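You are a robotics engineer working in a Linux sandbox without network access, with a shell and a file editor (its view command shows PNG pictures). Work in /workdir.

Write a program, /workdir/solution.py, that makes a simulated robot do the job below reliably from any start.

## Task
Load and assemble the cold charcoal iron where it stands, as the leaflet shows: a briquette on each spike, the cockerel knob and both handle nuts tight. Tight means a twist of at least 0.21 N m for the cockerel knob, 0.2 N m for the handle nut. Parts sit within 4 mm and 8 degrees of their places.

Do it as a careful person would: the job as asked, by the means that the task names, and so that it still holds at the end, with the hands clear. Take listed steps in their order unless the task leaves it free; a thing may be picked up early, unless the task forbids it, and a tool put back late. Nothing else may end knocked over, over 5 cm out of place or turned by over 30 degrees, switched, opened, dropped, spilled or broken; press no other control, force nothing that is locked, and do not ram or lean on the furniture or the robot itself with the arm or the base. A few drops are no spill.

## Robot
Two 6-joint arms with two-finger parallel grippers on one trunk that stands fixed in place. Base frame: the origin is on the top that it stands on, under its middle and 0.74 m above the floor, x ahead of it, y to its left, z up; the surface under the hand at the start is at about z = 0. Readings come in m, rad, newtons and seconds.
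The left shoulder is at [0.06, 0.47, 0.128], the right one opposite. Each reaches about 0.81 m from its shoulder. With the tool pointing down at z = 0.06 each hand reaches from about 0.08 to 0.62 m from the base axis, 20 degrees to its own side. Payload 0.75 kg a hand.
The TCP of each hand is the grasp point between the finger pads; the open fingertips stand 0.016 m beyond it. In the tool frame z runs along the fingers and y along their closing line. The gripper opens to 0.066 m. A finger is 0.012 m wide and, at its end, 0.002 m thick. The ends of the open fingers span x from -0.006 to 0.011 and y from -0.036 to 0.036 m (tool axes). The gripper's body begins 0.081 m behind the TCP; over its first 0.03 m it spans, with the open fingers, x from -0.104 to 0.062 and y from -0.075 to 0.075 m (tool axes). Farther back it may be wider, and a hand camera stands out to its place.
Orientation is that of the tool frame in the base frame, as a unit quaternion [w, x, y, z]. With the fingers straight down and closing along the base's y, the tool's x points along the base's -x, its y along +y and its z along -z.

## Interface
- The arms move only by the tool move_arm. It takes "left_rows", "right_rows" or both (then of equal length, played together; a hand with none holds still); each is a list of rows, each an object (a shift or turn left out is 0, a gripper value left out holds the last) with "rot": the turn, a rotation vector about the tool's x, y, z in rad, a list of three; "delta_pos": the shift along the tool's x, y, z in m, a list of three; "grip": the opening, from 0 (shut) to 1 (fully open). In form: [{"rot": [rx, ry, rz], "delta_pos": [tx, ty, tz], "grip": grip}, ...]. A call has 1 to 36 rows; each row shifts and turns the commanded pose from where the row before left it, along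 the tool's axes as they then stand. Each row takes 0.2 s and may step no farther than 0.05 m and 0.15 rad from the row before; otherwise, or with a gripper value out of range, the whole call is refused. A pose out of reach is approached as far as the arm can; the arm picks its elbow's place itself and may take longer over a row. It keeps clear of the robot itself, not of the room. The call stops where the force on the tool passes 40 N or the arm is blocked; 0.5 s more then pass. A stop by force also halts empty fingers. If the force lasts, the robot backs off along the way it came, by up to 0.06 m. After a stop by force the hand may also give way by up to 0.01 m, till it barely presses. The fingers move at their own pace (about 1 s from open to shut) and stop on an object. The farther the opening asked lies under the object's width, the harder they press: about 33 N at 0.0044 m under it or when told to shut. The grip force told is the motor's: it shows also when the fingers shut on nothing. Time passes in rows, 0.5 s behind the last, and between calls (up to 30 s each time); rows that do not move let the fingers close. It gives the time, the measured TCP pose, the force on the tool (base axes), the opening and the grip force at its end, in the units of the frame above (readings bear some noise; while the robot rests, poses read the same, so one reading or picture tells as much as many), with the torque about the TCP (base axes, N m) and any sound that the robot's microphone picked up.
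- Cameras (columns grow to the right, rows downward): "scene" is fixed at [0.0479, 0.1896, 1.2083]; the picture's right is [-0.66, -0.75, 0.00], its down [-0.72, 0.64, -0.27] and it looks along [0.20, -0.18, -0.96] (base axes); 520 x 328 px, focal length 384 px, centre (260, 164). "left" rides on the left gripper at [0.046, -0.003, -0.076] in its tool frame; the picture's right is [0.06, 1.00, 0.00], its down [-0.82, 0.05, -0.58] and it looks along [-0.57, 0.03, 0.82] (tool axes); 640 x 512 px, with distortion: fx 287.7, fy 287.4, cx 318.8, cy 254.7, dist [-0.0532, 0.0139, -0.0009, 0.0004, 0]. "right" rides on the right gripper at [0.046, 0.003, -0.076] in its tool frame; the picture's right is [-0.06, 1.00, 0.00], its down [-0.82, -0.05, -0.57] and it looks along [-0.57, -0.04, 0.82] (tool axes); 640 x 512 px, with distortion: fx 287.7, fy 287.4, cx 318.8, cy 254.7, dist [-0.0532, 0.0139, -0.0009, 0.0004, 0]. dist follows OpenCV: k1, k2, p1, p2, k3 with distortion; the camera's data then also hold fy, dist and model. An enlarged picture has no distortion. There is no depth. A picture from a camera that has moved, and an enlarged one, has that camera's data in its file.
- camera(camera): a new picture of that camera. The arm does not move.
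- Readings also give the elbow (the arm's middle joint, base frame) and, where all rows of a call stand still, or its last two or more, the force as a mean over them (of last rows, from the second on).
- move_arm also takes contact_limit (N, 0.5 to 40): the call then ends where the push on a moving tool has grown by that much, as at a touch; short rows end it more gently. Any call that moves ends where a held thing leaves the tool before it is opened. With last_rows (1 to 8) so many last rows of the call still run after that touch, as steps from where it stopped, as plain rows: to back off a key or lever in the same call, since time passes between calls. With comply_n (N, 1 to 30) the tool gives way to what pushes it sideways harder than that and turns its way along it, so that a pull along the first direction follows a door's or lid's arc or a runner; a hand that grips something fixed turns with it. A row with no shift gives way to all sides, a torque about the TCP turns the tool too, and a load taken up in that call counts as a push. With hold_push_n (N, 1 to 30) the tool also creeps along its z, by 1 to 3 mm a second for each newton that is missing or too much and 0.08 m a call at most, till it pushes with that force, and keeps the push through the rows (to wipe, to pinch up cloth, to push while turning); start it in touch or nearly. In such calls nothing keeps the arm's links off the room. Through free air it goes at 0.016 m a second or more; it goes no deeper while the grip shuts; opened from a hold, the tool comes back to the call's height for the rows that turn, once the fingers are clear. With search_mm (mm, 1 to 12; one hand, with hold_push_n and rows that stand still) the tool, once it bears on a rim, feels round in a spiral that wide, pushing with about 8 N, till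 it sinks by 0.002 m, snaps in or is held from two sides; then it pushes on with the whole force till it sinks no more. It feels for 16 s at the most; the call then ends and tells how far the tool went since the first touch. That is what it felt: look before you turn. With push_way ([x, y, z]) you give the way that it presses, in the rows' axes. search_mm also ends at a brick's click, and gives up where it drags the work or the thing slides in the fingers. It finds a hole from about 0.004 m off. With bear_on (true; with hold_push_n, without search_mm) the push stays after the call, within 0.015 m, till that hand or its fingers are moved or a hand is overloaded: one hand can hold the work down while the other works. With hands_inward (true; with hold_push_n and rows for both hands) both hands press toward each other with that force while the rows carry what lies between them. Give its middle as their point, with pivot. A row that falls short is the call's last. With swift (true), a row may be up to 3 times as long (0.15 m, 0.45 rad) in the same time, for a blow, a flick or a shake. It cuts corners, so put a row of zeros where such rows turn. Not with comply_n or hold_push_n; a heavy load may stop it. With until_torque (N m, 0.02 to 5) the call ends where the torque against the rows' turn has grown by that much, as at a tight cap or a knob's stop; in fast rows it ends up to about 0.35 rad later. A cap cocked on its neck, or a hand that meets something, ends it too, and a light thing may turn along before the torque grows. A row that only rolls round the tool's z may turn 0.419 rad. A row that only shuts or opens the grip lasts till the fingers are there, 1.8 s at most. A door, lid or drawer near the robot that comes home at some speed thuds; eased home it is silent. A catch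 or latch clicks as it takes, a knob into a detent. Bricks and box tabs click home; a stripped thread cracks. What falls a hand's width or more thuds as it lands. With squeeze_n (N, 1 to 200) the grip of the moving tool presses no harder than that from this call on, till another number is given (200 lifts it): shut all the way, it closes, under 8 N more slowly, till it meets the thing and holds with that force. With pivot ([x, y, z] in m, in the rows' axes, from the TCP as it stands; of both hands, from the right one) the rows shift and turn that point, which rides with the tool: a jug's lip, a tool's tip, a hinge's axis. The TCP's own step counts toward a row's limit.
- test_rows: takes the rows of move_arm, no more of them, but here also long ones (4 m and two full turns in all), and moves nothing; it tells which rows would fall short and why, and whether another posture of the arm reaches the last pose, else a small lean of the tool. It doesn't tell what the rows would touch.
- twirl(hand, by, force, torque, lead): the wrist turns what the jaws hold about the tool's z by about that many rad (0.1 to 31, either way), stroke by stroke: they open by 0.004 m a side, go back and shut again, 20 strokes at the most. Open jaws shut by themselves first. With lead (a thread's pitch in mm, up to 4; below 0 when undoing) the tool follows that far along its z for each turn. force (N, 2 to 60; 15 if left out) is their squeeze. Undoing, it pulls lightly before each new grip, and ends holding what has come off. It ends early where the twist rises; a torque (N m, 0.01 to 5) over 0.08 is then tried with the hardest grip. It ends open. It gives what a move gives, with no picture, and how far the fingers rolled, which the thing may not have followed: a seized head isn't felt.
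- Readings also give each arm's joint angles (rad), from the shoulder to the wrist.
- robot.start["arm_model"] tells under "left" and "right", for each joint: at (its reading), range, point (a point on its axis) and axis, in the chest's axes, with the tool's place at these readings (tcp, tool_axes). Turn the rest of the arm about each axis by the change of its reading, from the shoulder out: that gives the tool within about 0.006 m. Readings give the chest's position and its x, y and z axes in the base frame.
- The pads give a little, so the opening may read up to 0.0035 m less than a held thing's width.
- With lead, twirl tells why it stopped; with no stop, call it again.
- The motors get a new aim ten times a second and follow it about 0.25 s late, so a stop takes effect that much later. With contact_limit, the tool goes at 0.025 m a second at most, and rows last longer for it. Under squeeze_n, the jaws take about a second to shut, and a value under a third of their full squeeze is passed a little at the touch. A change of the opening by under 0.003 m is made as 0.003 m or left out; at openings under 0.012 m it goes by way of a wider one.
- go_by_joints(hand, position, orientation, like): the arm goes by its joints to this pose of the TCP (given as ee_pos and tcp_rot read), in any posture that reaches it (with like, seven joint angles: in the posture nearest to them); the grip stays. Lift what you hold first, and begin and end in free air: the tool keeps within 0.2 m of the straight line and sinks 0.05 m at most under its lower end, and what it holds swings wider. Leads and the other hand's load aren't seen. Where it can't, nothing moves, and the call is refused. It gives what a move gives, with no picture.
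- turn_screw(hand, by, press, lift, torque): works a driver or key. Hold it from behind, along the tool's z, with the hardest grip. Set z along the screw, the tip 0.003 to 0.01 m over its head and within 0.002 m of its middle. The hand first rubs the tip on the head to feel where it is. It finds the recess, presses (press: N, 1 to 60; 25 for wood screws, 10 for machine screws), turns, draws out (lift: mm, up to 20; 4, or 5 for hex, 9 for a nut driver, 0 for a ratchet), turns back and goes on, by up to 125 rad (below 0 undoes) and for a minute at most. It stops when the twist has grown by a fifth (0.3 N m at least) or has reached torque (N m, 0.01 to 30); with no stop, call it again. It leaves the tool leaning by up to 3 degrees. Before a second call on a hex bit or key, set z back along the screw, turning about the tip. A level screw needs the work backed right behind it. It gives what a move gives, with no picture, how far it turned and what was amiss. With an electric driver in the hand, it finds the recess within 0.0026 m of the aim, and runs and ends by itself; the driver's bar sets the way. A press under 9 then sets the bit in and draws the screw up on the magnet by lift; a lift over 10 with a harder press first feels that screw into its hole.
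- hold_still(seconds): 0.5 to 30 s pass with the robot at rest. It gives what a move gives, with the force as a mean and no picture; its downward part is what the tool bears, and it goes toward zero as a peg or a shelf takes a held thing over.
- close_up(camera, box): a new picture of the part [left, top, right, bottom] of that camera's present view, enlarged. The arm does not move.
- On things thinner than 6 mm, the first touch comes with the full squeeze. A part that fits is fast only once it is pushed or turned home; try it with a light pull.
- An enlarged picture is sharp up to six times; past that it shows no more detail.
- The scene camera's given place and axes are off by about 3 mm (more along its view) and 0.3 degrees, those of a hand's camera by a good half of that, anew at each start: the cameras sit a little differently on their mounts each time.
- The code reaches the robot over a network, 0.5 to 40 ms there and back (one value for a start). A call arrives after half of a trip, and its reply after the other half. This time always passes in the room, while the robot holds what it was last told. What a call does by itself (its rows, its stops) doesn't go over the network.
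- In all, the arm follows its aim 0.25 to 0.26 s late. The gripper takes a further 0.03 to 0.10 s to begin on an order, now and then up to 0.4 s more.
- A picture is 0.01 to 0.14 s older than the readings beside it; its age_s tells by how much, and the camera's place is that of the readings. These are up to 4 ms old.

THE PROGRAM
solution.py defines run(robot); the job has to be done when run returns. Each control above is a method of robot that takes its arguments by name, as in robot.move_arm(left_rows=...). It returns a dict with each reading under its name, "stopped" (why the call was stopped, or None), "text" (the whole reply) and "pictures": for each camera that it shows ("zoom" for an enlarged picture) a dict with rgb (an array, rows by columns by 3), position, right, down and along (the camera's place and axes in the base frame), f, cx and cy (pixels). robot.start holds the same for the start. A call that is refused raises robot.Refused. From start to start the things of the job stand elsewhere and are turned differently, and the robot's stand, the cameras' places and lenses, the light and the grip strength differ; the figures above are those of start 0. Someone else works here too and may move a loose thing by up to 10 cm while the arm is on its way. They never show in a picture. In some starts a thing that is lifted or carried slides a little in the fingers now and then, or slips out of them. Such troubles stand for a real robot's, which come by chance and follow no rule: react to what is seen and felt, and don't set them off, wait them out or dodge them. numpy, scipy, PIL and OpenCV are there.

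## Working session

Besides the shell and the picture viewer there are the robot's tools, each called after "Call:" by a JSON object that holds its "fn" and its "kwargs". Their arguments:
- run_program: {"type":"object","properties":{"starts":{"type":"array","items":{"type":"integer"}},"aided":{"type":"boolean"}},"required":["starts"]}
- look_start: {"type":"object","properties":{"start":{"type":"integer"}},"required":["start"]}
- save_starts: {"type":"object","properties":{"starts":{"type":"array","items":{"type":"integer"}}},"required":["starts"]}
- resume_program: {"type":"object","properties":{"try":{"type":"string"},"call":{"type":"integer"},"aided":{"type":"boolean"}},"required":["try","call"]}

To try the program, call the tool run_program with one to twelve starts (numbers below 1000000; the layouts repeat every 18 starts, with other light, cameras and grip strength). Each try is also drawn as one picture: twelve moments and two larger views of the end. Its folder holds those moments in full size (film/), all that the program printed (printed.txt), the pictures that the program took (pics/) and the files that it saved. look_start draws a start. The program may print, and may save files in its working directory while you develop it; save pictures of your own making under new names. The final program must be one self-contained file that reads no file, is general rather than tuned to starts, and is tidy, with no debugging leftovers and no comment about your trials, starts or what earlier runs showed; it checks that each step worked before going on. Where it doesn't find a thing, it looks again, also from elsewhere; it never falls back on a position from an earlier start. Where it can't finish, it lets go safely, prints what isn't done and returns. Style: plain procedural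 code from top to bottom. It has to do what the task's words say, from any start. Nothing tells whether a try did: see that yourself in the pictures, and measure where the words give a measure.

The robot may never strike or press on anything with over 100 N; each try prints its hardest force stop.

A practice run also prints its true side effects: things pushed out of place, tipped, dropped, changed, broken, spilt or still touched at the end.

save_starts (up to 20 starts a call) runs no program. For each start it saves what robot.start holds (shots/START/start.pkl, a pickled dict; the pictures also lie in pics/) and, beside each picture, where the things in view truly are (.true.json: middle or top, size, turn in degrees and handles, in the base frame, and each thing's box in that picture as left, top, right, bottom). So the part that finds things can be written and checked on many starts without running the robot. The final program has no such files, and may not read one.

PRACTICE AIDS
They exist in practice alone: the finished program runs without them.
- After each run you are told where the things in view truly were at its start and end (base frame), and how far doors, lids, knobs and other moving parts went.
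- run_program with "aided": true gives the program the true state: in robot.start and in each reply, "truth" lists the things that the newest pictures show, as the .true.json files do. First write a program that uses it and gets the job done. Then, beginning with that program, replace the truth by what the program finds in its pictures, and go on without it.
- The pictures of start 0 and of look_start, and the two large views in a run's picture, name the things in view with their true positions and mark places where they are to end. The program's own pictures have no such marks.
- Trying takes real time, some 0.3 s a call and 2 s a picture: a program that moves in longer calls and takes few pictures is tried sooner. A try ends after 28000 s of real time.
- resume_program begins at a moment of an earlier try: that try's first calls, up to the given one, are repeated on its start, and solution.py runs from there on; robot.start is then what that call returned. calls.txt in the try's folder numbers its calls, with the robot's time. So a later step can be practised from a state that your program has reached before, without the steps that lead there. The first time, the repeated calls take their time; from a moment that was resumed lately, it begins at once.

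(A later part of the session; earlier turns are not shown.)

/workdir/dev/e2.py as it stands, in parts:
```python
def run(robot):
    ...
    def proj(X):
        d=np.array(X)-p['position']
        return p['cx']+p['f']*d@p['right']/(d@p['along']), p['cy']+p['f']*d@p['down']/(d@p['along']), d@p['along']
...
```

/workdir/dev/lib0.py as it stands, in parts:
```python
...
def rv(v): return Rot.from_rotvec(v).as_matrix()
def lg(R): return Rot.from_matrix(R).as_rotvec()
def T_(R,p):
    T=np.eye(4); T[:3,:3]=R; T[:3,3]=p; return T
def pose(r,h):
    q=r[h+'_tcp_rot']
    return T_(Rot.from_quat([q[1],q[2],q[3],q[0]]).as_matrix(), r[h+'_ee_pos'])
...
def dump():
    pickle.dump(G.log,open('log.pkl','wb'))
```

Call:
{"fn": "run_program", "kwargs": {"starts": [0,6,15,17,16], "aided": true}}

```text
start 0: the program ran to its end; ended at 0 s after 9 calls; force stops 0; side effects: none; picture: runs/006_start0/film.png
truly, at the start (base frame, m): fire grate middle [0.255, 0.219, 0.033], turned 61.0 degrees; charcoal briquette middle [0.25, -0.225, 0.029], turned -90.0 degrees; charcoal briquette middle [0.211, -0.377, 0.029], turned -133.0 degrees; charcoal briquette middle [0.128, -0.284, 0.021], turned -117.0 degrees; charcoal briquette middle [0.31, -0.225, 0.029], turned -90.0 degrees; charcoal briquette middle [0.298, -0.336, 0.029], turned -107.0 degrees; charcoal briquette middle [0.182, -0.267, 0.012], turned 52.0 degrees; iron lid middle [0.422, 0.177, 0.056], turned -90.0 degrees; handle post middle [0.5, -0.042, 0.036], turned -136.0 degrees; handle post middle [0.409, -0.045, 0.036], turned -70.0 degrees; wooden handle middle [0.515, -0.385, 0.017], turned -25.0 degrees; cockerel knob middle [0.447, -0.095, 0.018], turned 104.0 degrees; handle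 nut middle [0.435, -0.202, 0.016], turned -15.0 degrees; handle nut middle [0.382, -0.303, 0.016], turned -136.0 degrees; teal t-shirt middle [0.389, 0.459, 0.036], its own corners (two of the hem, then the upper outer ends) [[0.385, 0.538, 0.005], [0.393, 0.466, 0.005], [0.291, 0.41, 0.005], [0.466, 0.514, 0.005]], the middle of its top edge [0.366, 0.375, 0.009], 21% lying open; washing tray middle [0.38, 0.462, 0.03], turned -90.0 degrees
truly, at the end (base frame, m): fire grate middle [0.255, 0.219, 0.033], turned 61.0 degrees; charcoal briquette middle [0.25, -0.225, 0.029], turned -90.0 degrees; charcoal briquette middle [0.211, -0.377, 0.029], turned -133.0 degrees; charcoal briquette middle [0.128, -0.284, 0.021], turned -117.0 degrees; charcoal briquette middle [0.31, -0.225, 0.029], turned -90.0 degrees; charcoal briquette middle [0.298, -0.336, 0.029], turned -107.0 degrees; charcoal briquette middle [0.182, -0.267, 0.012], turned 52.0 degrees; iron lid middle [0.422, 0.177, 0.056], turned -90.0 degrees; handle post middle [0.5, -0.042, 0.036], turned -136.0 degrees; handle post middle [0.409, -0.045, 0.036], turned -70.0 degrees; wooden handle middle [0.515, -0.385, 0.017], turned -25.0 degrees; cockerel knob middle [0.447, -0.095, 0.018], turned 104.0 degrees; handle nut middle [0.435, -0.202, 0.016], turned -15.0 degrees; handle nut middle [0.382, -0.303, 0.016], turned -136.0 degrees; teal t-shirt middle [0.389, 0.459, 0.036], its own corners (two of the hem, then the upper outer ends) [[0.385, 0.538, 0.005], [0.393, 0.466, 0.005], [0.291, 0.41, 0.005], [0.466, 0.514, 0.005]], the middle of its top edge [0.366, 0.375, 0.009], 21% lying open; washing tray middle [0.38, 0.462, 0.03], turned -90.0 degrees

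start 6: the program ran to its end; ended at 0 s after 9 calls; force stops 0; side effects: none; picture: runs/006_start6/film.png
truly, at the start (base frame, m): fire grate middle [0.295, 0.226, 0.033], turned 93.0 degrees; charcoal briquette middle [0.25, -0.225, 0.029], turned -90.0 degrees; charcoal briquette middle [0.25, -0.283, 0.029], turned -90.0 degrees; charcoal briquette middle [0.309, -0.365, 0.029], turned -3.0 degrees; charcoal briquette middle [0.31, -0.225, 0.029], turned -90.0 degrees; charcoal briquette middle [0.253, -0.401, 0.029], turned 34.0 degrees; charcoal briquette middle [0.166, -0.333, 0.021], turned 173.0 degrees; iron lid middle [0.422, 0.177, 0.056], turned -90.0 degrees; handle post middle [0.408, -0.157, 0.036], turned -171.0 degrees; handle post middle [0.495, -0.185, 0.036], turned 2.0 degrees; wooden handle middle [0.402, -0.32, 0.018], turned -96.0 degrees; cockerel knob middle [0.484, -0.142, 0.018], turned -46.0 degrees; handle nut middle [0.45, 0.013, 0.016], turned -20.0 degrees; handle nut middle [0.532, -0.324, 0.013], turned 90.0 degrees; teal t-shirt middle [0.389, 0.459, 0.036], its own corners (two of the hem, then the upper outer ends) [[0.385, 0.538, 0.005], [0.393, 0.466, 0.005], [0.291, 0.41, 0.005], [0.466, 0.514, 0.005]], the middle of its top edge [0.366, 0.375, 0.009], 21% lying open; washing tray middle [0.38, 0.462, 0.03], turned -90.0 degrees
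truly, at the end (base frame, m): fire grate middle [0.295, 0.226, 0.033], turned 93.0 degrees; charcoal briquette middle [0.25, -0.225, 0.029], turned -90.0 degrees; charcoal briquette middle [0.25, -0.283, 0.029], turned -90.0 degrees; charcoal briquette middle [0.309, -0.365, 0.029], turned -3.0 degrees; charcoal briquette middle [0.31, -0.225, 0.029], turned -90.0 degrees; charcoal briquette middle [0.253, -0.401, 0.029], turned 34.0 degrees; charcoal briquette middle [0.166, -0.333, 0.021], turned 173.0 degrees; iron lid middle [0.422, 0.177, 0.056], turned -90.0 degrees; handle post middle [0.408, -0.157, 0.036], turned -171.0 degrees; handle post middle [0.495, -0.185, 0.036], turned 2.0 degrees; wooden handle middle [0.402, -0.32, 0.018], turned -96.0 degrees; cockerel knob middle [0.484, -0.142, 0.018], turned -46.0 degrees; handle nut middle [0.45, 0.013, 0.016], turned -20.0 degrees; handle nut middle [0.532, -0.324, 0.013], turned 90.0 degrees; teal t-shirt middle [0.389, 0.459, 0.036], its own corners (two of the hem, then the upper outer ends) [[0.385, 0.538, 0.005], [0.393, 0.466, 0.005], [0.291, 0.41, 0.005], [0.466, 0.514, 0.005]], the middle of its top edge [0.366, 0.375, 0.009], 21% lying open; washing tray middle [0.38, 0.462, 0.03], turned -90.0 degrees

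start 15: the program ran to its end; ended at 0 s after 9 calls; force stops 0; side effects: none; picture: runs/006_start15/film.png
truly, at the start (base frame, m): fire grate middle [0.226, 0.237, 0.033], turned 131.0 degrees; charcoal briquette middle [0.231, -0.233, 0.029], turned -145.0 degrees; charcoal briquette middle [0.094, -0.312, 0.021], turned 145.0 degrees; charcoal briquette middle [0.178, -0.398, 0.012], turned 52.0 degrees; charcoal briquette middle [0.31, -0.225, 0.029], turned -90.0 degrees; charcoal briquette middle [0.341, -0.405, 0.029], turned -159.0 degrees; charcoal briquette middle [0.272, -0.369, 0.029], turned -93.0 degrees; iron lid middle [0.422, 0.177, 0.056], turned -90.0 degrees; handle post middle [0.481, -0.181, 0.036], turned -64.0 degrees; handle post middle [0.436, -0.206, 0.036], turned -104.0 degrees; wooden handle middle [0.385, -0.285, 0.018], turned -90.0 degrees; cockerel knob middle [0.512, -0.045, 0.015], turned 86.0 degrees; handle nut middle [0.439, -0.25, 0.016], turned 52.0 degrees; handle nut middle [0.475, -0.403, 0.016], turned -141.0 degrees; teal t-shirt middle [0.389, 0.459, 0.036], its own corners (two of the hem, then the upper outer ends) [[0.385, 0.538, 0.005], [0.393, 0.466, 0.005], [0.291, 0.41, 0.005], [0.466, 0.514, 0.005]], the middle of its top edge [0.366, 0.375, 0.009], 21% lying open; washing tray middle [0.38, 0.462, 0.03], turned -90.0 degrees
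truly, at the end (base frame, m): fire grate middle [0.226, 0.237, 0.033], turned 131.0 degrees; charcoal briquette middle [0.231, -0.233, 0.029], turned -145.0 degrees; charcoal briquette middle [0.094, -0.312, 0.021], turned 145.0 degrees; charcoal briquette middle [0.178, -0.398, 0.012], turned 52.0 degrees; charcoal briquette middle [0.31, -0.225, 0.029], turned -90.0 degrees; charcoal briquette middle [0.341, -0.405, 0.029], turned -159.0 degrees; charcoal briquette middle [0.272, -0.369, 0.029], turned -93.0 degrees; iron lid middle [0.422, 0.177, 0.056], turned -90.0 degrees; handle post middle [0.481, -0.181, 0.036], turned -64.0 degrees; handle post middle [0.436, -0.206, 0.036], turned -104.0 degrees; wooden handle middle [0.385, -0.285, 0.018], turned -90.0 degrees; cockerel knob middle [0.512, -0.045, 0.015], turned 86.0 degrees; handle nut middle [0.439, -0.25, 0.016], turned 52.0 degrees; handle nut middle [0.475, -0.403, 0.016], turned -141.0 degrees; teal t-shirt middle [0.389, 0.459, 0.036], its own corners (two of the hem, then the upper outer ends) [[0.385, 0.538, 0.005], [0.393, 0.466, 0.005], [0.291, 0.41, 0.005], [0.466, 0.514, 0.005]], the middle of its top edge [0.366, 0.375, 0.009], 21% lying open; washing tray middle [0.38, 0.462, 0.03], turned -90.0 degrees

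start 17: the program ran to its end; ended at 0 s after 9 calls; force stops 0; side effects: none; picture: runs/006_start17/film.png
truly, at the start (base frame, m): fire grate middle [0.226, 0.219, 0.033], turned -124.0 degrees; charcoal briquette middle [0.133, -0.211, 0.021], turned 41.0 degrees; charcoal briquette middle [0.235, -0.397, 0.029], turned 141.0 degrees; charcoal briquette middle [0.26, -0.288, 0.029], turned 67.0 degrees; charcoal briquette middle [0.303, -0.239, 0.029], turned -2.0 degrees; charcoal briquette middle [0.321, -0.395, 0.029], turned -136.0 degrees; charcoal briquette middle [0.337, -0.336, 0.029], turned 83.0 degrees; iron lid middle [0.422, 0.177, 0.056], turned -90.0 degrees; handle post middle [0.436, -0.147, 0.036], turned -137.0 degrees; handle post middle [0.441, -0.198, 0.036], turned -59.0 degrees; wooden handle middle [0.385, -0.285, 0.018], turned -90.0 degrees; cockerel knob middle [0.493, -0.128, 0.018], turned -7.0 degrees; handle nut middle [0.433, -0.266, 0.016], turned 118.0 degrees; handle nut middle [0.489, -0.392, 0.016], turned 80.0 degrees; teal t-shirt middle [0.389, 0.459, 0.036], its own corners (two of the hem, then the upper outer ends) [[0.385, 0.538, 0.005], [0.393, 0.466, 0.005], [0.291, 0.41, 0.005], [0.466, 0.514, 0.005]], the middle of its top edge [0.366, 0.375, 0.009], 21% lying open; washing tray middle [0.38, 0.462, 0.03], turned -90.0 degrees
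truly, at the end (base frame, m): fire grate middle [0.226, 0.219, 0.033], turned -124.0 degrees; charcoal briquette middle [0.133, -0.211, 0.021], turned 41.0 degrees; charcoal briquette middle [0.235, -0.397, 0.029], turned 141.0 degrees; charcoal briquette middle [0.26, -0.288, 0.029], turned 67.0 degrees; charcoal briquette middle [0.303, -0.239, 0.029], turned -2.0 degrees; charcoal briquette middle [0.321, -0.395, 0.029], turned -136.0 degrees; charcoal briquette middle [0.337, -0.336, 0.029], turned 83.0 degrees; iron lid middle [0.422, 0.177, 0.056], turned -90.0 degrees; handle post middle [0.436, -0.147, 0.036], turned -137.0 degrees; handle post middle [0.441, -0.198, 0.036], turned -59.0 degrees; wooden handle middle [0.385, -0.285, 0.018], turned -90.0 degrees; cockerel knob middle [0.493, -0.128, 0.018], turned -7.0 degrees; handle nut middle [0.433, -0.266, 0.016], turned 118.0 degrees; handle nut middle [0.489, -0.392, 0.016], turned 80.0 degrees; teal t-shirt middle [0.389, 0.459, 0.036], its own corners (two of the hem, then the upper outer ends) [[0.385, 0.538, 0.005], [0.393, 0.466, 0.005], [0.291, 0.41, 0.005], [0.466, 0.514, 0.005]], the middle of its top edge [0.366, 0.375, 0.009], 21% lying open; washing tray middle [0.38, 0.462, 0.03], turned -90.0 degrees

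start 16: the program ran to its end; ended at 0 s after 9 calls; force stops 0; side effects: none; picture: runs/006_start16/film.png
truly, at the start (base frame, m): fire grate middle [0.274, 0.258, 0.033], turned 91.0 degrees; charcoal briquette middle [0.156, -0.225, 0.021], turned 81.0 degrees; charcoal briquette middle [0.165, -0.293, 0.012], turned 89.0 degrees; charcoal briquette middle [0.215, -0.387, 0.029], turned 139.0 degrees; charcoal briquette middle [0.487, -0.39, 0.029], turned -133.0 degrees; charcoal briquette middle [0.253, -0.31, 0.029], turned 155.0 degrees; charcoal briquette middle [0.321, -0.381, 0.029], turned -104.0 degrees; iron lid middle [0.422, 0.177, 0.056], turned -90.0 degrees; handle post middle [0.412, -0.198, 0.036], turned -74.0 degrees; handle post middle [0.5, -0.178, 0.036], turned 85.0 degrees; wooden handle middle [0.399, -0.377, 0.018], turned 87.0 degrees; cockerel knob middle [0.507, -0.129, 0.018], turned 176.0 degrees; handle nut middle [0.474, -0.264, 0.016], turned -71.0 degrees; handle nut middle [0.477, -0.327, 0.016], turned 158.0 degrees; teal t-shirt middle [0.389, 0.459, 0.036], its own corners (two of the hem, then the upper outer ends) [[0.385, 0.538, 0.005], [0.393, 0.466, 0.005], [0.291, 0.41, 0.005], [0.466, 0.514, 0.005]], the middle of its top edge [0.366, 0.375, 0.009], 21% lying open; washing tray middle [0.38, 0.462, 0.03], turned -90.0 degrees
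truly, at the end (base frame, m): fire grate middle [0.274, 0.258, 0.033], turned 91.0 degrees; charcoal briquette middle [0.156, -0.225, 0.021], turned 81.0 degrees; charcoal briquette middle [0.165, -0.293, 0.012], turned 89.0 degrees; charcoal briquette middle [0.215, -0.387, 0.029], turned 139.0 degrees; charcoal briquette middle [0.487, -0.39, 0.029], turned -133.0 degrees; charcoal briquette middle [0.253, -0.31, 0.029], turned 155.0 degrees; charcoal briquette middle [0.321, -0.381, 0.029], turned -104.0 degrees; iron lid middle [0.422, 0.177, 0.056], turned -90.0 degrees; handle post middle [0.412, -0.198, 0.036], turned -74.0 degrees; handle post middle [0.5, -0.178, 0.036], turned 85.0 degrees; wooden handle middle [0.399, -0.377, 0.018], turned 87.0 degrees; cockerel knob middle [0.507, -0.129, 0.018], turned 176.0 degrees; handle nut middle [0.474, -0.264, 0.016], turned -71.0 degrees; handle nut middle [0.477, -0.327, 0.016], turned 158.0 degrees; teal t-shirt middle [0.389, 0.459, 0.036], its own corners (two of the hem, then the upper outer ends) [[0.385, 0.538, 0.005], [0.393, 0.466, 0.005], [0.291, 0.41, 0.005], [0.466, 0.514, 0.005]], the middle of its top edge [0.366, 0.375, 0.009], 21% lying open; washing tray middle [0.38, 0.462, 0.03], turned -90.0 degrees
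```

```bash
cd /workdir; cat > dev/u.py <<'EOF'
import pickle, numpy as np, cv2
def load(d): return pickle.load(open(f'/workdir/runs/{d}/log.pkl','rb'))
def sheet(ims,name,n=3,s=1.0,labels=None):
    out=[]
    H=max(i.shape[0] for i in ims); W=max(i.shape[1] for i in ims)
    for k,im in enumerate(ims):
        c=np.zeros((H,W,3),np.uint8); c[:im.shape[0],:im.shape[1]]=im[:,:,::-1]
        c=cv2.resize(c,None,fx=s,fy=s,interpolation=cv2.INTER_AREA if s<1 else cv2.INTER_CUBIC)
        cv2.putText(c,str(labels[k] if labels else k),(3,16),0,0.55,(0,0,255),2)
        out.append(c)
    while len(out)%n: out.append(out[0]*0)
    cv2.imwrite(name,np.vstack([np.hstack(out[i:i+n]) for i in range(0,len(out),n)]))
EOF
python3 -c "
import sys; sys.path.insert(0,'dev')
from u import *
ims=[];lab=[]
for s,tags in [(15,None),(17,None)]:
    for e in load(f'006_start{s}')[:9]:
        if (s==17 and e['tag'] in ('body','handle post')) : continue
        ims.append(e['pic']['rgb']); lab.append(f'{s} {e[\"tag\"]}')
sheet(ims[:12],'tmp/a.png',3,1.0,lab)
"
```

```text
(no output)
```

View /workdir/tmp/a.png

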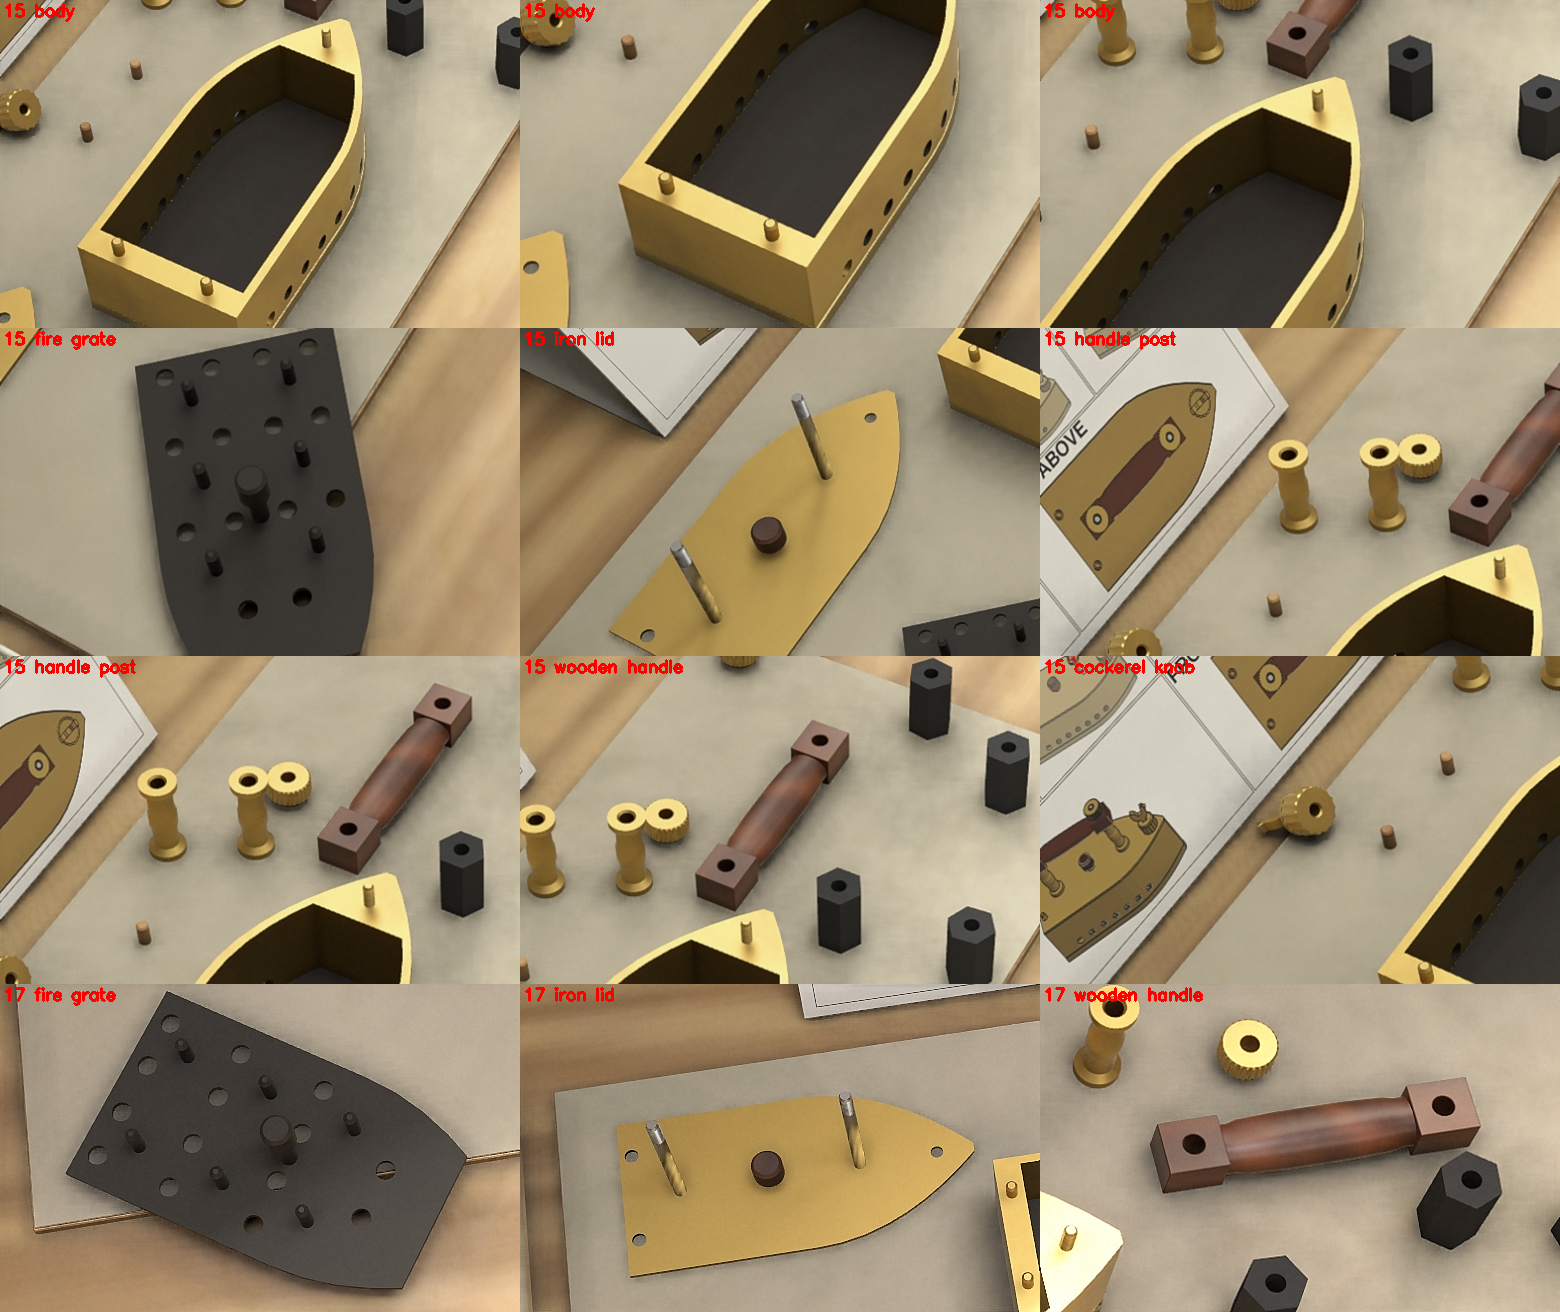

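```bash
cd /workdir; cat >> dev/u.py <<'EOF'
def proj(p,X):
    d=np.asarray(X)-p['position']; z=d@p['along']
    x=d@p['right']/z; y=d@p['down']/z
    if 'dist' in p:
        k1,k2,p1,p2,k3=p['dist']; r2=x*x+y*y; g=1+k1*r2+k2*r2*r2
        x,y=x*g+2*p1*x*y+p2*(r2+2*x*x), y*g+p1*(r2+2*y*y)+2*p2*x*y
    return np.stack([p['cx']+p['f']*x,p['cy']+p.get('fy',p['f'])*y],-1)
def ortho(p,c,yaw,z,hx,hy,res=0.00033,grid=True):
    xs=np.arange(-hx,hx,res); ys=np.arange(hy,-hy,-res)
    X,Y=np.meshgrid(xs,ys); a=np.radians(yaw)
    W=np.stack([c[0]+X*np.cos(a)-Y*np.sin(a),c[1]+X*np.sin(a)+Y*np.cos(a),X*0+z],-1)
    uv=proj(p,W).astype(np.float32)-0.5
    im=cv2.remap(p['rgb'],uv[...,0],uv[...,1],cv2.INTER_CUBIC)
    if grid:
        o=im.copy()
        for x in range(-int(hx*100),int(hx*100)+1):
            u=int(round((x/100+hx)/res)); cv2.line(o,(u,0),(u,im.shape[0]),(0,255,255),1)
        for y in range(-int(hy*100),int(hy*100)+1):
            v=int(round((hy-y/100)/res)); cv2.line(o,(0,v),(im.shape[1],v),(0,255,255),1)
        im=cv2.addWeighted(im,0.75,o,0.25,0)
        for x in range(-int(hx*100),int(hx*100)+1,2):
            cv2.putText(im,str(x*10),(int(round((x/100+hx)/res))-10,im.shape[0]-3),0,0.35,(255,0,0),1)
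        for y in range(-int(hy*100),int(hy*100)+1,2):
            cv2.putText(im,str(y*10),(0,int(round((hy-y/100)/res))+3),0,0.35,(255,0,0),1)
    return im
EOF
python3 -c "
import sys; sys.path.insert(0,'dev')
from u import *
ims=[]
for s in (17,15):
    L=load(f'006_start{s}')
    ims.append(ortho(L[0]['pic'],(0.325,-0.0585),-90,0.073,0.125,0.065))
for s in (17,15):
    L=load(f'006_start{s}')
    ims.append(ortho(L[4]['pic'],(0.422,0.177),-90,0.010,0.125,0.065))
for s in (17,6):
    L=load(f'006_start{s}'); t=L[0]['truth'][0]
    ims.append(ortho(L[3]['pic'],t['centre'],t['yaw'],0.010,0.125,0.065))
sheet(ims,'tmp/a.png',2,1.0)
"
```

```text
(no output)
```

View /workdir/tmp/a.png

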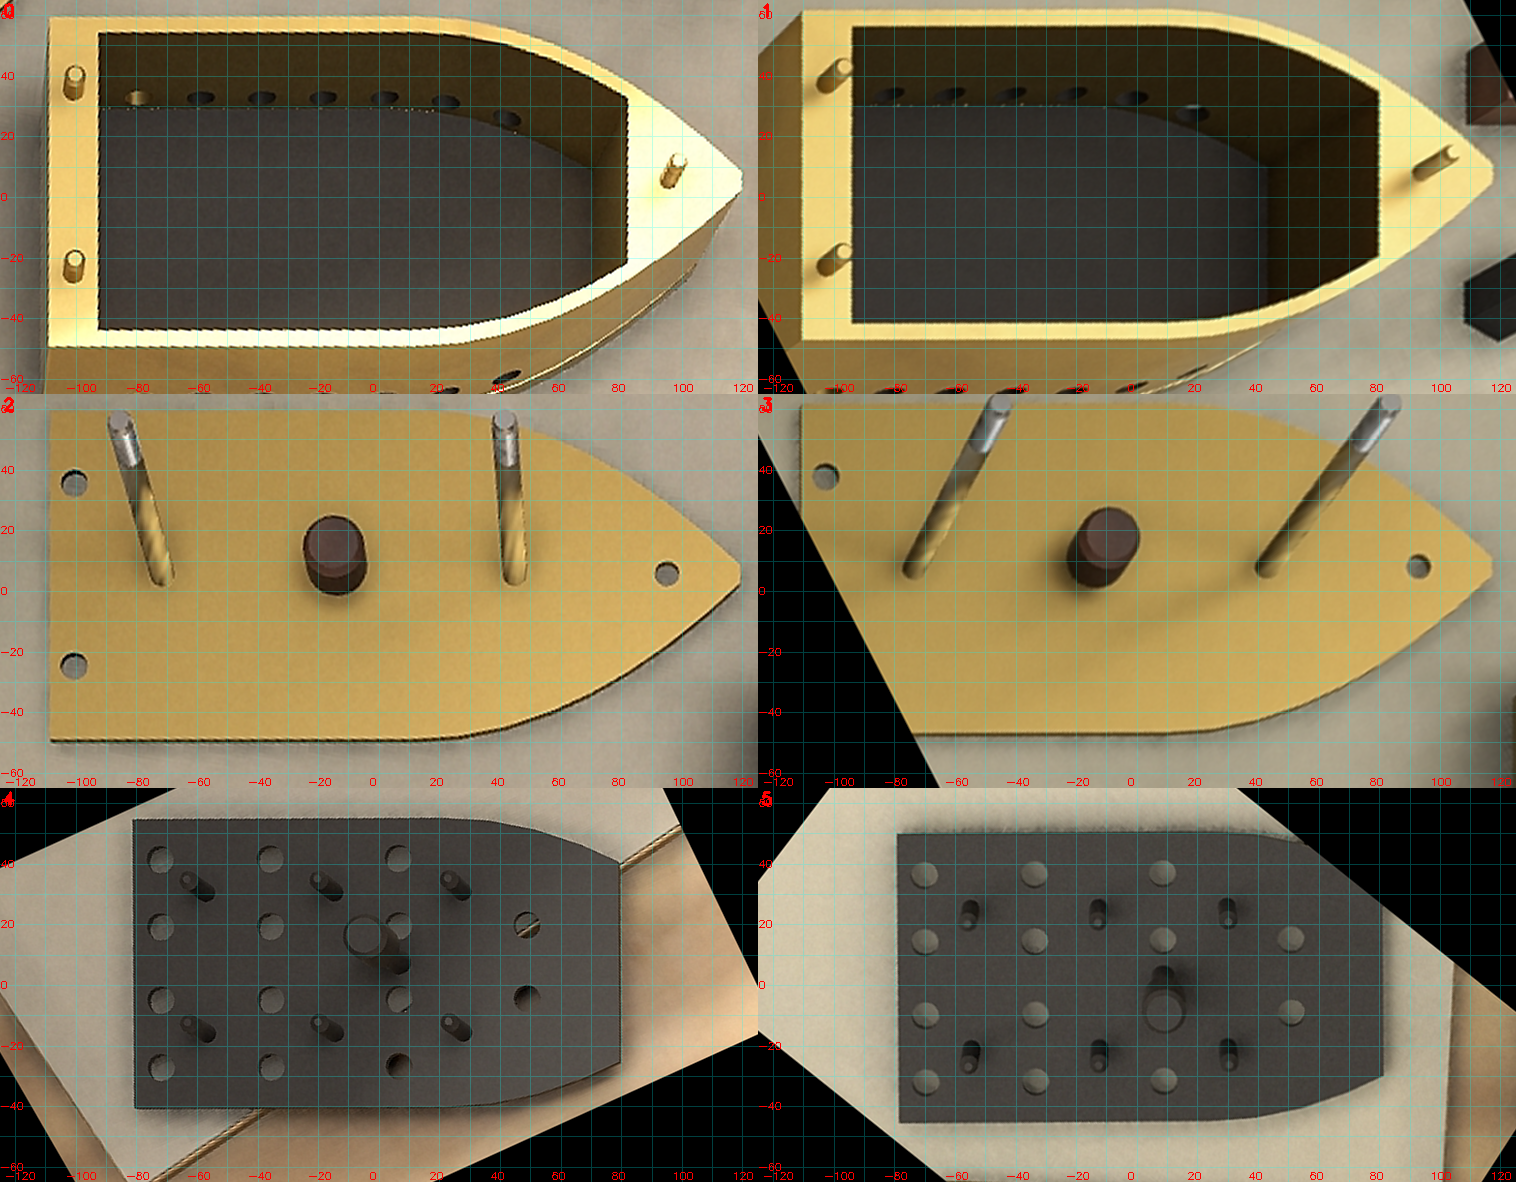

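```bash
cd /workdir; cat > dev/outl.py <<'EOF'
import sys; sys.path.insert(0,'dev')
from u import *
np.set_printoptions(precision=2,suppress=True,linewidth=200)
from scipy import ndimage as ni
res=0.0001
def widths(mask,xs,name,L):
    lab,n=ni.label(mask); k=lab[mask.shape[0]//2+300,mask.shape[1]//2-400]; m=ni.binary_fill_holes(lab==k)
    cols=np.where(m.sum(0)>30)[0]; 
    big=np.where(m.sum(0)>0.6*m.sum(0).max())[0]
    x0=big[0]; length=(cols[-1]-x0+1)*0.1
    print(name,'len %.1f'%length, np.array([m[:,min(x0+int(x*10),m.shape[1]-1)].sum()*0.05 for x in xs]))
xs=[5,50,80,100,110,120,130,140,150,160,170,180,190,200,210,220,225]
print(xs)
for s in (0,6,15,16,17):
    L=load(f'006_start{s}')
    im=ortho(L[0]['pic'],(0.325,-0.0585),-90,0.073,0.13,0.075,res,False).astype(float)
    g=cv2.GaussianBlur(im[...,0],(0,0),4)
    widths(g<140,[5,50,80,95,100,105,110,115,120,125,130,135,140,145,150,160,170,173],'inner',174)
for s in (0,6,15,16,17):
    L=load(f'006_start{s}')
    im=ortho(L[4]['pic'],(0.422,0.177),-90,0.010,0.13,0.075,res,False).astype(float)
    g=cv2.GaussianBlur((im[...,0]-im[...,2])/(im[...,0]+10),(0,0),4)
    t=(g[1050,900]+g[20,1800])/2
    widths(g>t,xs,'lid',227)
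for s in (0,6,15,16,17):
    L=load(f'006_start{s}'); t=L[0]['truth'][0]
    im=ortho(L[3]['pic'],t['centre'],t['yaw'],0.010,0.13,0.075,res,False).astype(float)
    g=cv2.GaussianBlur(im[...,0],(0,0),4)
    widths((g<125)&(g>10),[5,50,80,95,100,105,110,115,120,125,130,135,140,145,150,155,158],'grate',159)
EOF
python3 dev/outl.py
```

```text
[5, 50, 80, 100, 110, 120, 130, 140, 150, 160, 170, 180, 190, 200, 210, 220, 225]
inner len 173.7 [48.7  48.7  48.7  48.7  48.7  48.7  48.35 48.   47.45 46.5  45.5  44.3  42.65 41.   39.1  34.6  29.   27.2 ]
inner len 173.6 [48.7  48.75 48.75 48.7  48.75 48.6  48.25 47.9  47.5  46.4  45.5  44.35 42.7  40.95 39.05 34.45 28.9  27.35]
inner len 174.0 [48.95 48.95 48.9  48.95 48.9  48.8  48.55 48.2  47.8  46.85 45.65 44.5  42.95 41.25 39.5  34.9  29.3  27.6 ]
inner len 173.4 [48.5  48.5  48.5  48.45 48.45 48.45 48.05 47.7  47.2  46.2  45.2  44.05 42.35 40.7  38.75 34.2  28.6  26.7 ]
inner len 174.9 [49.05 48.95 49.05 49.2  49.05 49.   48.65 48.55 48.05 47.   45.95 45.05 43.35 41.5  39.85 35.3  29.9  28.25]
lid len 227.7 [41.55 54.65 54.7  54.7  54.7  54.7  54.05 52.8  50.65 47.45 43.55 38.75 33.05 26.25 18.65 10.25  5.8 ]
lid len 227.8 [41.35 54.75 54.7  54.7  54.6  54.65 54.1  52.7  50.65 47.45 43.55 38.75 33.05 26.2  18.85 10.35  5.85]
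lid len 213.7 [38.   48.7  55.05 55.05 54.75 54.1  52.15 49.55 46.2  41.7  36.25 30.3  23.3  15.5   6.55  0.    0.  ]
lid len 227.3 [52.2  54.55 54.5  54.5  54.5  54.45 53.8  52.45 50.4  47.15 43.2  38.5  32.75 26.   18.35 10.1   5.5 ]
lid len 228.1 [55.05 55.05 55.1  55.1  55.1  55.05 54.35 53.2  43.55 47.8  44.   39.3  33.6  26.85 19.3  10.95  6.45]
grate len 212.3 [49.5  50.7  50.   50.25 49.9  51.   50.1  48.95 48.35 47.8  46.6  45.3  43.85 41.9  40.1  38.05 36.3 ]
grate len 185.8 [48.05 48.6  48.7  48.7  48.8  48.95 48.8  48.15 47.75 46.85 46.25 43.45 40.7  37.8  34.85 31.7  29.8 ]
grate len 174.3 [49.6  51.45 48.9  49.05 49.1  48.95 48.75 48.45 47.95 47.5  46.55 45.25 45.75 41.65 30.3  19.55 12.85]
grate len 176.2 [47.7  47.85 47.9  47.85 47.95 47.7  47.45 47.1  46.4  45.35 44.5  43.2  41.55 40.   53.75 37.65 35.25]
grate len 181.3 [49.6  50.85 51.05 50.8  50.5  50.   49.85 49.4  48.8  47.8  46.55 45.3  43.5  41.95 40.   37.7  36.15]
```

```bash
cd /workdir; cat > dev/fit1.py <<'EOF'
import sys; sys.path.insert(0,'dev')
from u import *
from lib0 import *
from scipy import ndimage as ni
def hw(x): return 54-51*np.clip((x-120)/107,0,None)**2
def outline(off,x0,x1,step=3):
    t=np.linspace(0,227,400); w=hw(t); s=np.gradient(w,t); n=np.sqrt(1+s*s)
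    X=t+off*s/n; W=w-off/n
    xs=np.arange(x0,x1+0.01,step); xs[-1]=x1
    ws=np.interp(xs,X,W)
    poly=np.vstack([np.c_[xs,-ws],np.c_[xs,ws][::-1]])
    return poly
def samp(poly,step=3):
    P=[];T=[]
    for a,b in zip(poly,np.roll(poly,-1,0)):
        L=np.linalg.norm(b-a); n=max(1,int(round(L/step)))
        for k in range(n): P.append(a+(b-a)*(k+.5)/n); T.append((b-a)/L)
    return np.array(P),np.array(T)
Pi,Ti=samp(outline(5.5,16,190))
def to3(P,T,z): return np.c_[(P[:,0]-113.5)/1000,P[:,1]/1000,np.full(len(P),z)], np.c_[T[:,1],-T[:,0],0*T[:,0]], np.c_[T,0*T[:,0]]
P3,N3,T3=to3(Pi,Ti,0.073)
def camT(p): 
    R=np.c_[p['right'],p['down'],p['along']]; u,_,vt=np.linalg.svd(R); return T_(u@vt,p['position'])
def pj(p,Xc):
    q=dict(p); q.update(position=np.zeros(3),right=np.eye(3)[0],down=np.eye(3)[1],along=np.eye(3)[2]); return proj(q,Xc)
def tf(T,X): return X@T[:3,:3].T+T[:3,3]
def fmask(uv):
    u,v=uv[:,0],uv[:,1]
    l=(v>190+(235-u)*0.17)&(u<240-(v-200)*0.25); r=(v>180+(u-400)*0.2)&(u>400+(v-200)*0.25)
    return l|r
def fit(p,T,ranges=(40,25,12,6,3,3)):
    g=np.log(cv2.GaussianBlur(p['rgb'].astype(np.float32)[...,:2].mean(2),(0,0),0.8)+15)
    for L in ranges:
        X=tf(T,P3); uv=pj(p,X); t=pj(p,tf(T,P3+T3*1e-3))-uv; t/=np.linalg.norm(t,axis=1)[:,None]; n=np.c_[t[:,1],-t[:,0]]
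        n*=np.sign(((pj(p,tf(T,P3+N3*1e-3))-uv)*n).sum(1))[:,None]
        ok=(uv[:,0]>3)&(uv[:,0]<636)&(uv[:,1]>3)&(uv[:,1]<508)&~fmask(uv)&(X[:,2]>0.02)
        s=np.arange(-L-1,L+1.1,0.5)
        pts=uv[:,None]+n[:,None]*s[None,:,None]
        v=ni.map_coordinates(g,[pts[...,1]-0.5,pts[...,0]-0.5],order=1,mode='nearest')
        if L<7: v=np.exp(v); v/=v.mean(1,keepdims=True)
        d=v[:,4:]-v[:,:-4]; ss=s[2:-2]
        k=np.clip(d.argmax(1),1,len(ss)-2); i=np.arange(len(k)); a,b,c=d[i,k-1],d[i,k],d[i,k+1]
        off=ss[k]+0.5*np.clip(0.5*(a-c)/(a-2*b+c-1e-9),-1,1); ok&=b>0.3
        tgt=uv+n*off[:,None]
        for it in range(6):
            X=tf(T,P3); r=((pj(p,X)-tgt)*n).sum(1); c0=X[ok].mean(0)
            J=np.zeros((len(r),6))
            for j in range(6):
                e=np.zeros(6); e[j]=1e-5
                J[:,j]=(((pj(p,X+e[:3]+np.cross(e[3:],X-c0))-tgt)*n).sum(1)-r)/1e-5
            w=ok/(1+(r/(L*0.25))**2)
            H=J.T@(J*w[:,None])+np.diag([1e3]*3+[L*L*30.]*3)*(L>4)+1e-3*np.eye(6)
            x=-np.linalg.solve(H,J.T@(w*r))
            R=rv(x[3:]); T=T_(R,c0-R@c0+x[:3])@T
    inl=ok&(abs(r)<1)
    return T,uv,ok,inl,np.sqrt((r[inl]**2).mean())
if __name__=='__main__':
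    L=load('005_start0')
    B=T_(rv([0,0,-np.pi/2]),[0.325,-0.0585,0])
    ims=[];out=[]
    for i,e in enumerate(L[:32]):
        if 23<=i<27: continue
        p=e['pic']; C=camT(p); T0=np.linalg.inv(C)@B
        T,uv,ok,inl,rms=fit(p,T0)
        Ct=B@np.linalg.inv(T)
        Tt=pose(e['r'],e['hand']); Ttrue=Ct@np.linalg.inv(C)@Tt
        print(i,ok.sum(),inl.sum(),'%.2f'%rms,'tcp',np.round((Ttrue[:3,3]-Tt[:3,3])*1000,1),'rot',np.round(np.degrees(lg(Ttrue[:3,:3]@Tt[:3,:3].T)),2),'cam',np.round((Ct[:3,3]-C[:3,3])*1000,1),e['r'][e['hand']+'_joint angles'])
        im=p['rgb'].copy()
        for a in pj(p,tf(T0,P3)): cv2.circle(im,tuple(int(v) for v in a),1,(0,0,255),-1)
        for a,o,n in zip(uv,ok,inl): cv2.circle(im,tuple(int(v) for v in a),2,(0,255,0) if n else (255,0,0),-1)
        ims.append(im); out.append((i,e['hand'],e['r'][e['hand']+'_joint angles'],Tt,Ttrue,inl.sum()))
    pickle.dump(out,open('tmp/kin0.pkl','wb'))
    sheet(ims,'tmp/a.png',7,0.35)
EOF
python3 dev/fit1.py
```

```text
0 133 133 0.28 tcp [-0.4 -7.4 -2.5] rot [ 0.46  2.2  -2.97] cam [ 2.8 -5.7 -0.8] [0.749, 0.133, 0.0, 1.262, -0.002, 1.751, 0.745]
1 125 125 0.27 tcp [  3.6 -19.7  -1.1] rot [ 3.    3.05 -2.33] cam [  7.8 -22.    1.4] [0.939, 0.712, 0.0, 0.403, -0.005, 2.033, 0.934]
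2 104 100 0.34 tcp [  1.1 -10.7   0.8] rot [ 1.74  2.76 -2.54] cam [  5.1 -11.1   3.1] [0.939, 0.579, 0.0, 0.988, -0.005, 1.602, 0.941]
3 125 120 0.35 tcp [ 1.3 -4.8  2.7] rot [-1.25  2.58 -3.22] cam [ 5.1 -0.6  4.5] [1.012, 0.579, 0.0, 1.094, -0.005, 1.487, 1.011]
4 129 116 0.31 tcp [ 1.9 -8.5  2.1] rot [-0.48  2.8  -3.29] cam [ 4.2 -6.   4. ] [1.011, 0.578, 0.0, 0.995, -0.005, 1.599, 0.229]
5 113 113 0.16 tcp [ 1.6 -6.8  1.9] rot [-1.47  1.74 -3.26] cam [ 1.4 -4.6  3.1] [1.028, 0.63, 0.0, 0.864, -0.007, 1.655, -0.538]
6 131 131 0.16 tcp [ 1.9 -7.4  1.3] rot [-1.54  1.72 -2.95] cam [ 1.9 -5.2  2.6] [1.03, 0.799, 0.0, 0.302, -0.007, 2.04, -0.539]
7 114 111 0.40 tcp [  1.1 -10.    2.5] rot [ 0.07  0.44 -3.58] cam [ -0.4 -12.    2.2] [1.009, 0.576, 0.0, 1.054, -0.007, 1.534, -1.34]
8 119 102 0.40 tcp [ 1.3 -7.7  1.7] rot [-0.72 -0.21 -3.53] cam [ 0.9 -9.6  1.9] [1.058, 0.51, 0.0, 1.103, -0.009, 1.543, -2.077]
9 125 124 0.40 tcp [  0.9 -10.9   1.5] rot [ 0.4   2.02 -2.97] cam [  1.6 -10.1   2.2] [1.011, 0.543, 0.0, 1.014, -0.005, 1.59, -0.04]
10 92 92 0.35 tcp [-0.4 -8.8 -0.2] rot [ 1.23  0.55 -2.58] cam [ 2.  -9.1  0.8] [0.97, 0.442, 0.0, 1.271, -0.007, 1.449, 1.751]
11 77 76 0.32 tcp [  3.3 -12.   -3. ] rot [ 3.3   3.47 -4.11] cam [ 11.2 -16.9  -0.8] [0.942, 0.382, 0.0, 1.365, -0.005, 1.414, 2.51]
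12 131 123 0.40 tcp [ 0.9 -6.9  1.7] rot [-0.09  2.35 -3.38] cam [ 4.4 -4.1  3.5] [0.986, 0.48, 0.0, 1.185, -0.005, 1.484, 0.995]
13 92 92 0.24 tcp [-0.1 -7.4 -0. ] rot [ 0.88  1.27 -3.92] cam [ 1.3 -2.8  1.8] [1.175, 0.325, 0.0, 1.408, -0.504, 1.251, 1.295]
14 127 126 0.38 tcp [ 2.  -9.5  3.6] rot [-0.54  1.91 -2.5 ] cam [ 5.2 -8.3  3.8] [0.857, 0.733, 0.0, 0.672, 0.346, 2.007, 0.965]
15 132 131 0.41 tcp [ 1.3 -7.8  3.4] rot [-0.34  1.39 -3.13] cam [ 4.6 -5.5  4.1] [1.0, 0.855, 0.0, 0.421, -0.045, 2.18, 0.981]
16 138 132 0.23 tcp [ 0.2 -4.7  1.7] rot [-0.27  4.02 -1.75] cam [ 4.2 -3.3  4.4] [0.799, 0.232, 0.0, 1.569, 0.552, 1.058, 0.66]
17 135 135 0.37 tcp [ 1.8 -7.1  2. ] rot [-0.34  3.2  -2.72] cam [ 6.1 -5.   4. ] [0.906, 0.431, 0.0, 1.147, 0.195, 1.536, 0.937]
18 115 115 0.27 tcp [ 2.5 -7.3  4.1] rot [-0.86  2.9  -2.59] cam [ 6.5 -4.6  5.8] [1.051, 0.288, 0.0, 1.349, 0.188, 1.461, 1.065]
19 70 70 0.25 tcp [  6.5 -11.4  16.1] rot [-0.08  5.57 -2.28] cam [ 14.3 -10.   19.3] [1.044, -0.077, 0.0, 1.669, 0.187, 1.494, 1.068]
20 109 108 0.21 tcp [ 0.2 -3.3 -1.9] rot [-0.18  2.39 -2.96] cam [ 0.7 -2.2 -1. ] [0.641, -0.098, 0.0, 1.927, 0.204, 1.326, -0.424]
21 72 72 0.32 tcp [ -0.5   1.7 -12.6] rot [-1.72  5.88 -1.52] cam [ 6.   4.3 -9.9] [0.639, 0.421, 0.0, 1.246, 0.201, 1.503, -0.394]
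22 106 106 0.31 tcp [ 0.9 -2.9 -2.8] rot [ 0.54  2.79 -2.48] cam [ 4.6 -2.2 -1.2] [0.45, -0.192, 0.0, 1.834, 0.201, 1.555, 0.469]
27 80 80 0.10 tcp [-19.2  -0.2  -0.8] rot [-1.71 -6.62 -0.9 ] cam [-27.8   2.7  -6. ] [0.927, 0.808, 0.0, 0.283, -0.014, 2.047, 1.19]
28 73 73 0.12 tcp [  2.  -10.1   2.7] rot [4.39 3.71 0.58] cam [  7.1 -16.3   4. ] [0.951, 0.869, 0.0, 0.482, -0.014, 1.792, 1.213]
29 95 95 0.31 tcp [ 2.3 -1.7 -3.8] rot [-1.14  3.1  -0.22] cam [ 6.5 -0.1 -2. ] [1.005, 0.834, 0.0, 0.613, -0.016, 1.733, 0.49]
30 112 112 0.23 tcp [-2.8 -2.4 -1.3] rot [-1.2  -1.02 -0.66] cam [-3.7 -0.6 -2.5] [1.012, 0.972, 0.0, 0.304, -0.016, 1.876, -0.236]
31 82 82 0.10 tcp [-1.9 -0.2 -2.7] rot [-1.17  0.08 -0.51] cam [-2.2  1.5 -1.7] [1.009, 0.792, 0.0, 0.689, -0.014, 1.691, 2.108]
```

View /workdir/tmp/a.png

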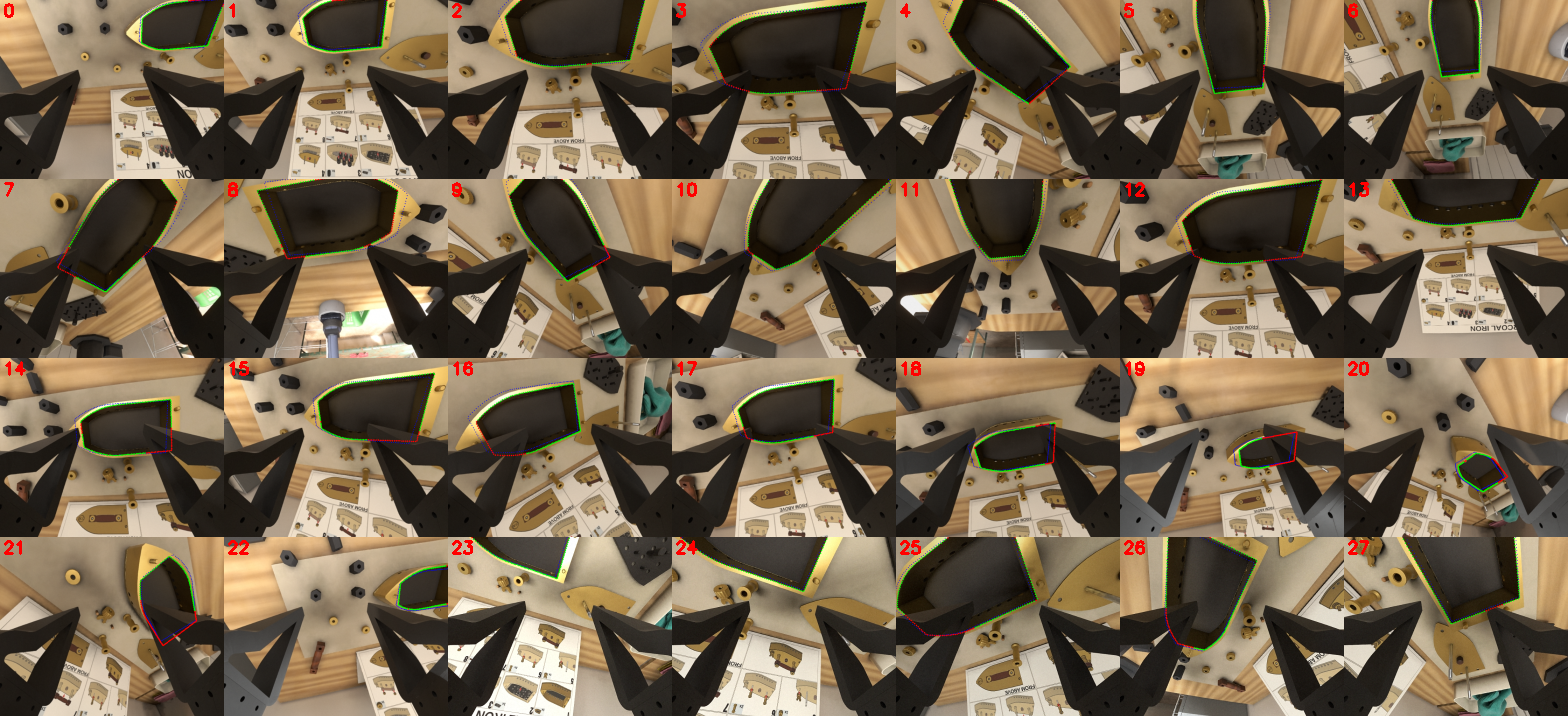

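```bash
cd /workdir; cat > dev/ba.py <<'EOF'
import sys; sys.path.insert(0,'dev')
from fit1 import *
from scipy.optimize import least_squares
from scipy.sparse import lil_matrix
import itertools
def undist(p,uv):
    K=np.array([[p['f'],0,p['cx']],[0,p.get('fy',p['f']),p['cy']],[0,0,1]])
    return cv2.undistortPointsIter(uv.reshape(-1,1,2).astype(float),K,np.array(p.get('dist',np.zeros(5))),None,None,(3,20,1e-9)).reshape(-1,2)
def tracks(L):
    sift=cv2.SIFT_create(4000,contrastThreshold=0.02); F=[]
    for e in L:
        g=cv2.cvtColor(e['pic']['rgb'],cv2.COLOR_RGB2GRAY)
        k,d=sift.detectAndCompute(g,None); uv=np.array([q.pt for q in k])+0.5-0.25
        m=~fmask(uv)|(cv2.blur(cv2.erode(g,np.ones((9,9))),(3,3))[uv[:,1].astype(int),uv[:,0].astype(int)]>70)
        F.append((undist(e['pic'],uv[m]),d[m]))
    par={}
    def find(a):
        while par.setdefault(a,a)!=a: a=par[a]
        return a
    bf=cv2.BFMatcher()
    for i,j in itertools.combinations(range(len(L)),2):
        ms=[a for a,b in bf.knnMatch(F[i][1],F[j][1],k=2) if a.distance<0.7*b.distance]
        if len(ms)<15: continue
        a=F[i][0][[m.queryIdx for m in ms]]; b=F[j][0][[m.trainIdx for m in ms]]
        E,k=cv2.findEssentialMat(a,b,np.eye(3),cv2.RANSAC,0.999,0.7/288)
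        if k is None or k.sum()<12: continue
        for m,o in zip(ms,k.ravel()):
            if o: par[find((i,m.queryIdx))]=find((j,m.trainIdx))
    T={}
    for a in list(par): T.setdefault(find(a),[]).append(a)
    return [[(i,F[i][0][k]) for i,k in t] for t in T.values() if len(t)>=3 and len({i for i,k in t})==len(t)]
def tri(t,C):
    A=np.zeros((3,3)); b=np.zeros(3)
    for i,x in t:
        d=C[i][:3,:3]@np.r_[x,1]; d/=np.linalg.norm(d); M=np.eye(3)-np.outer(d,d); A+=M; b+=M@C[i][:3,3]
    return np.linalg.solve(A+1e-9*np.eye(3),b),np.linalg.eigvalsh(A)[0]
if __name__=='__main__':
    L=load(sys.argv[1])[:int(sys.argv[2])]
    TR=tracks(L); print(len(TR),np.bincount([i for t in TR for i,x in t],minlength=len(L)))
    pickle.dump(TR,open('tmp/tr_%s.pkl'%sys.argv[1],'wb'))
EOF
time python3 dev/ba.py 005_start0 35
```

```text
514 [ 88 177 188  97  78  43  56   4   4  80  28   7 143 171  54 158 158 165 120 112  66 104  40  25  25   9   1  66  51  68  15  29   1   2   7]
real	0m49.875s
user	0m52.299s
sys	0m0.472s
```

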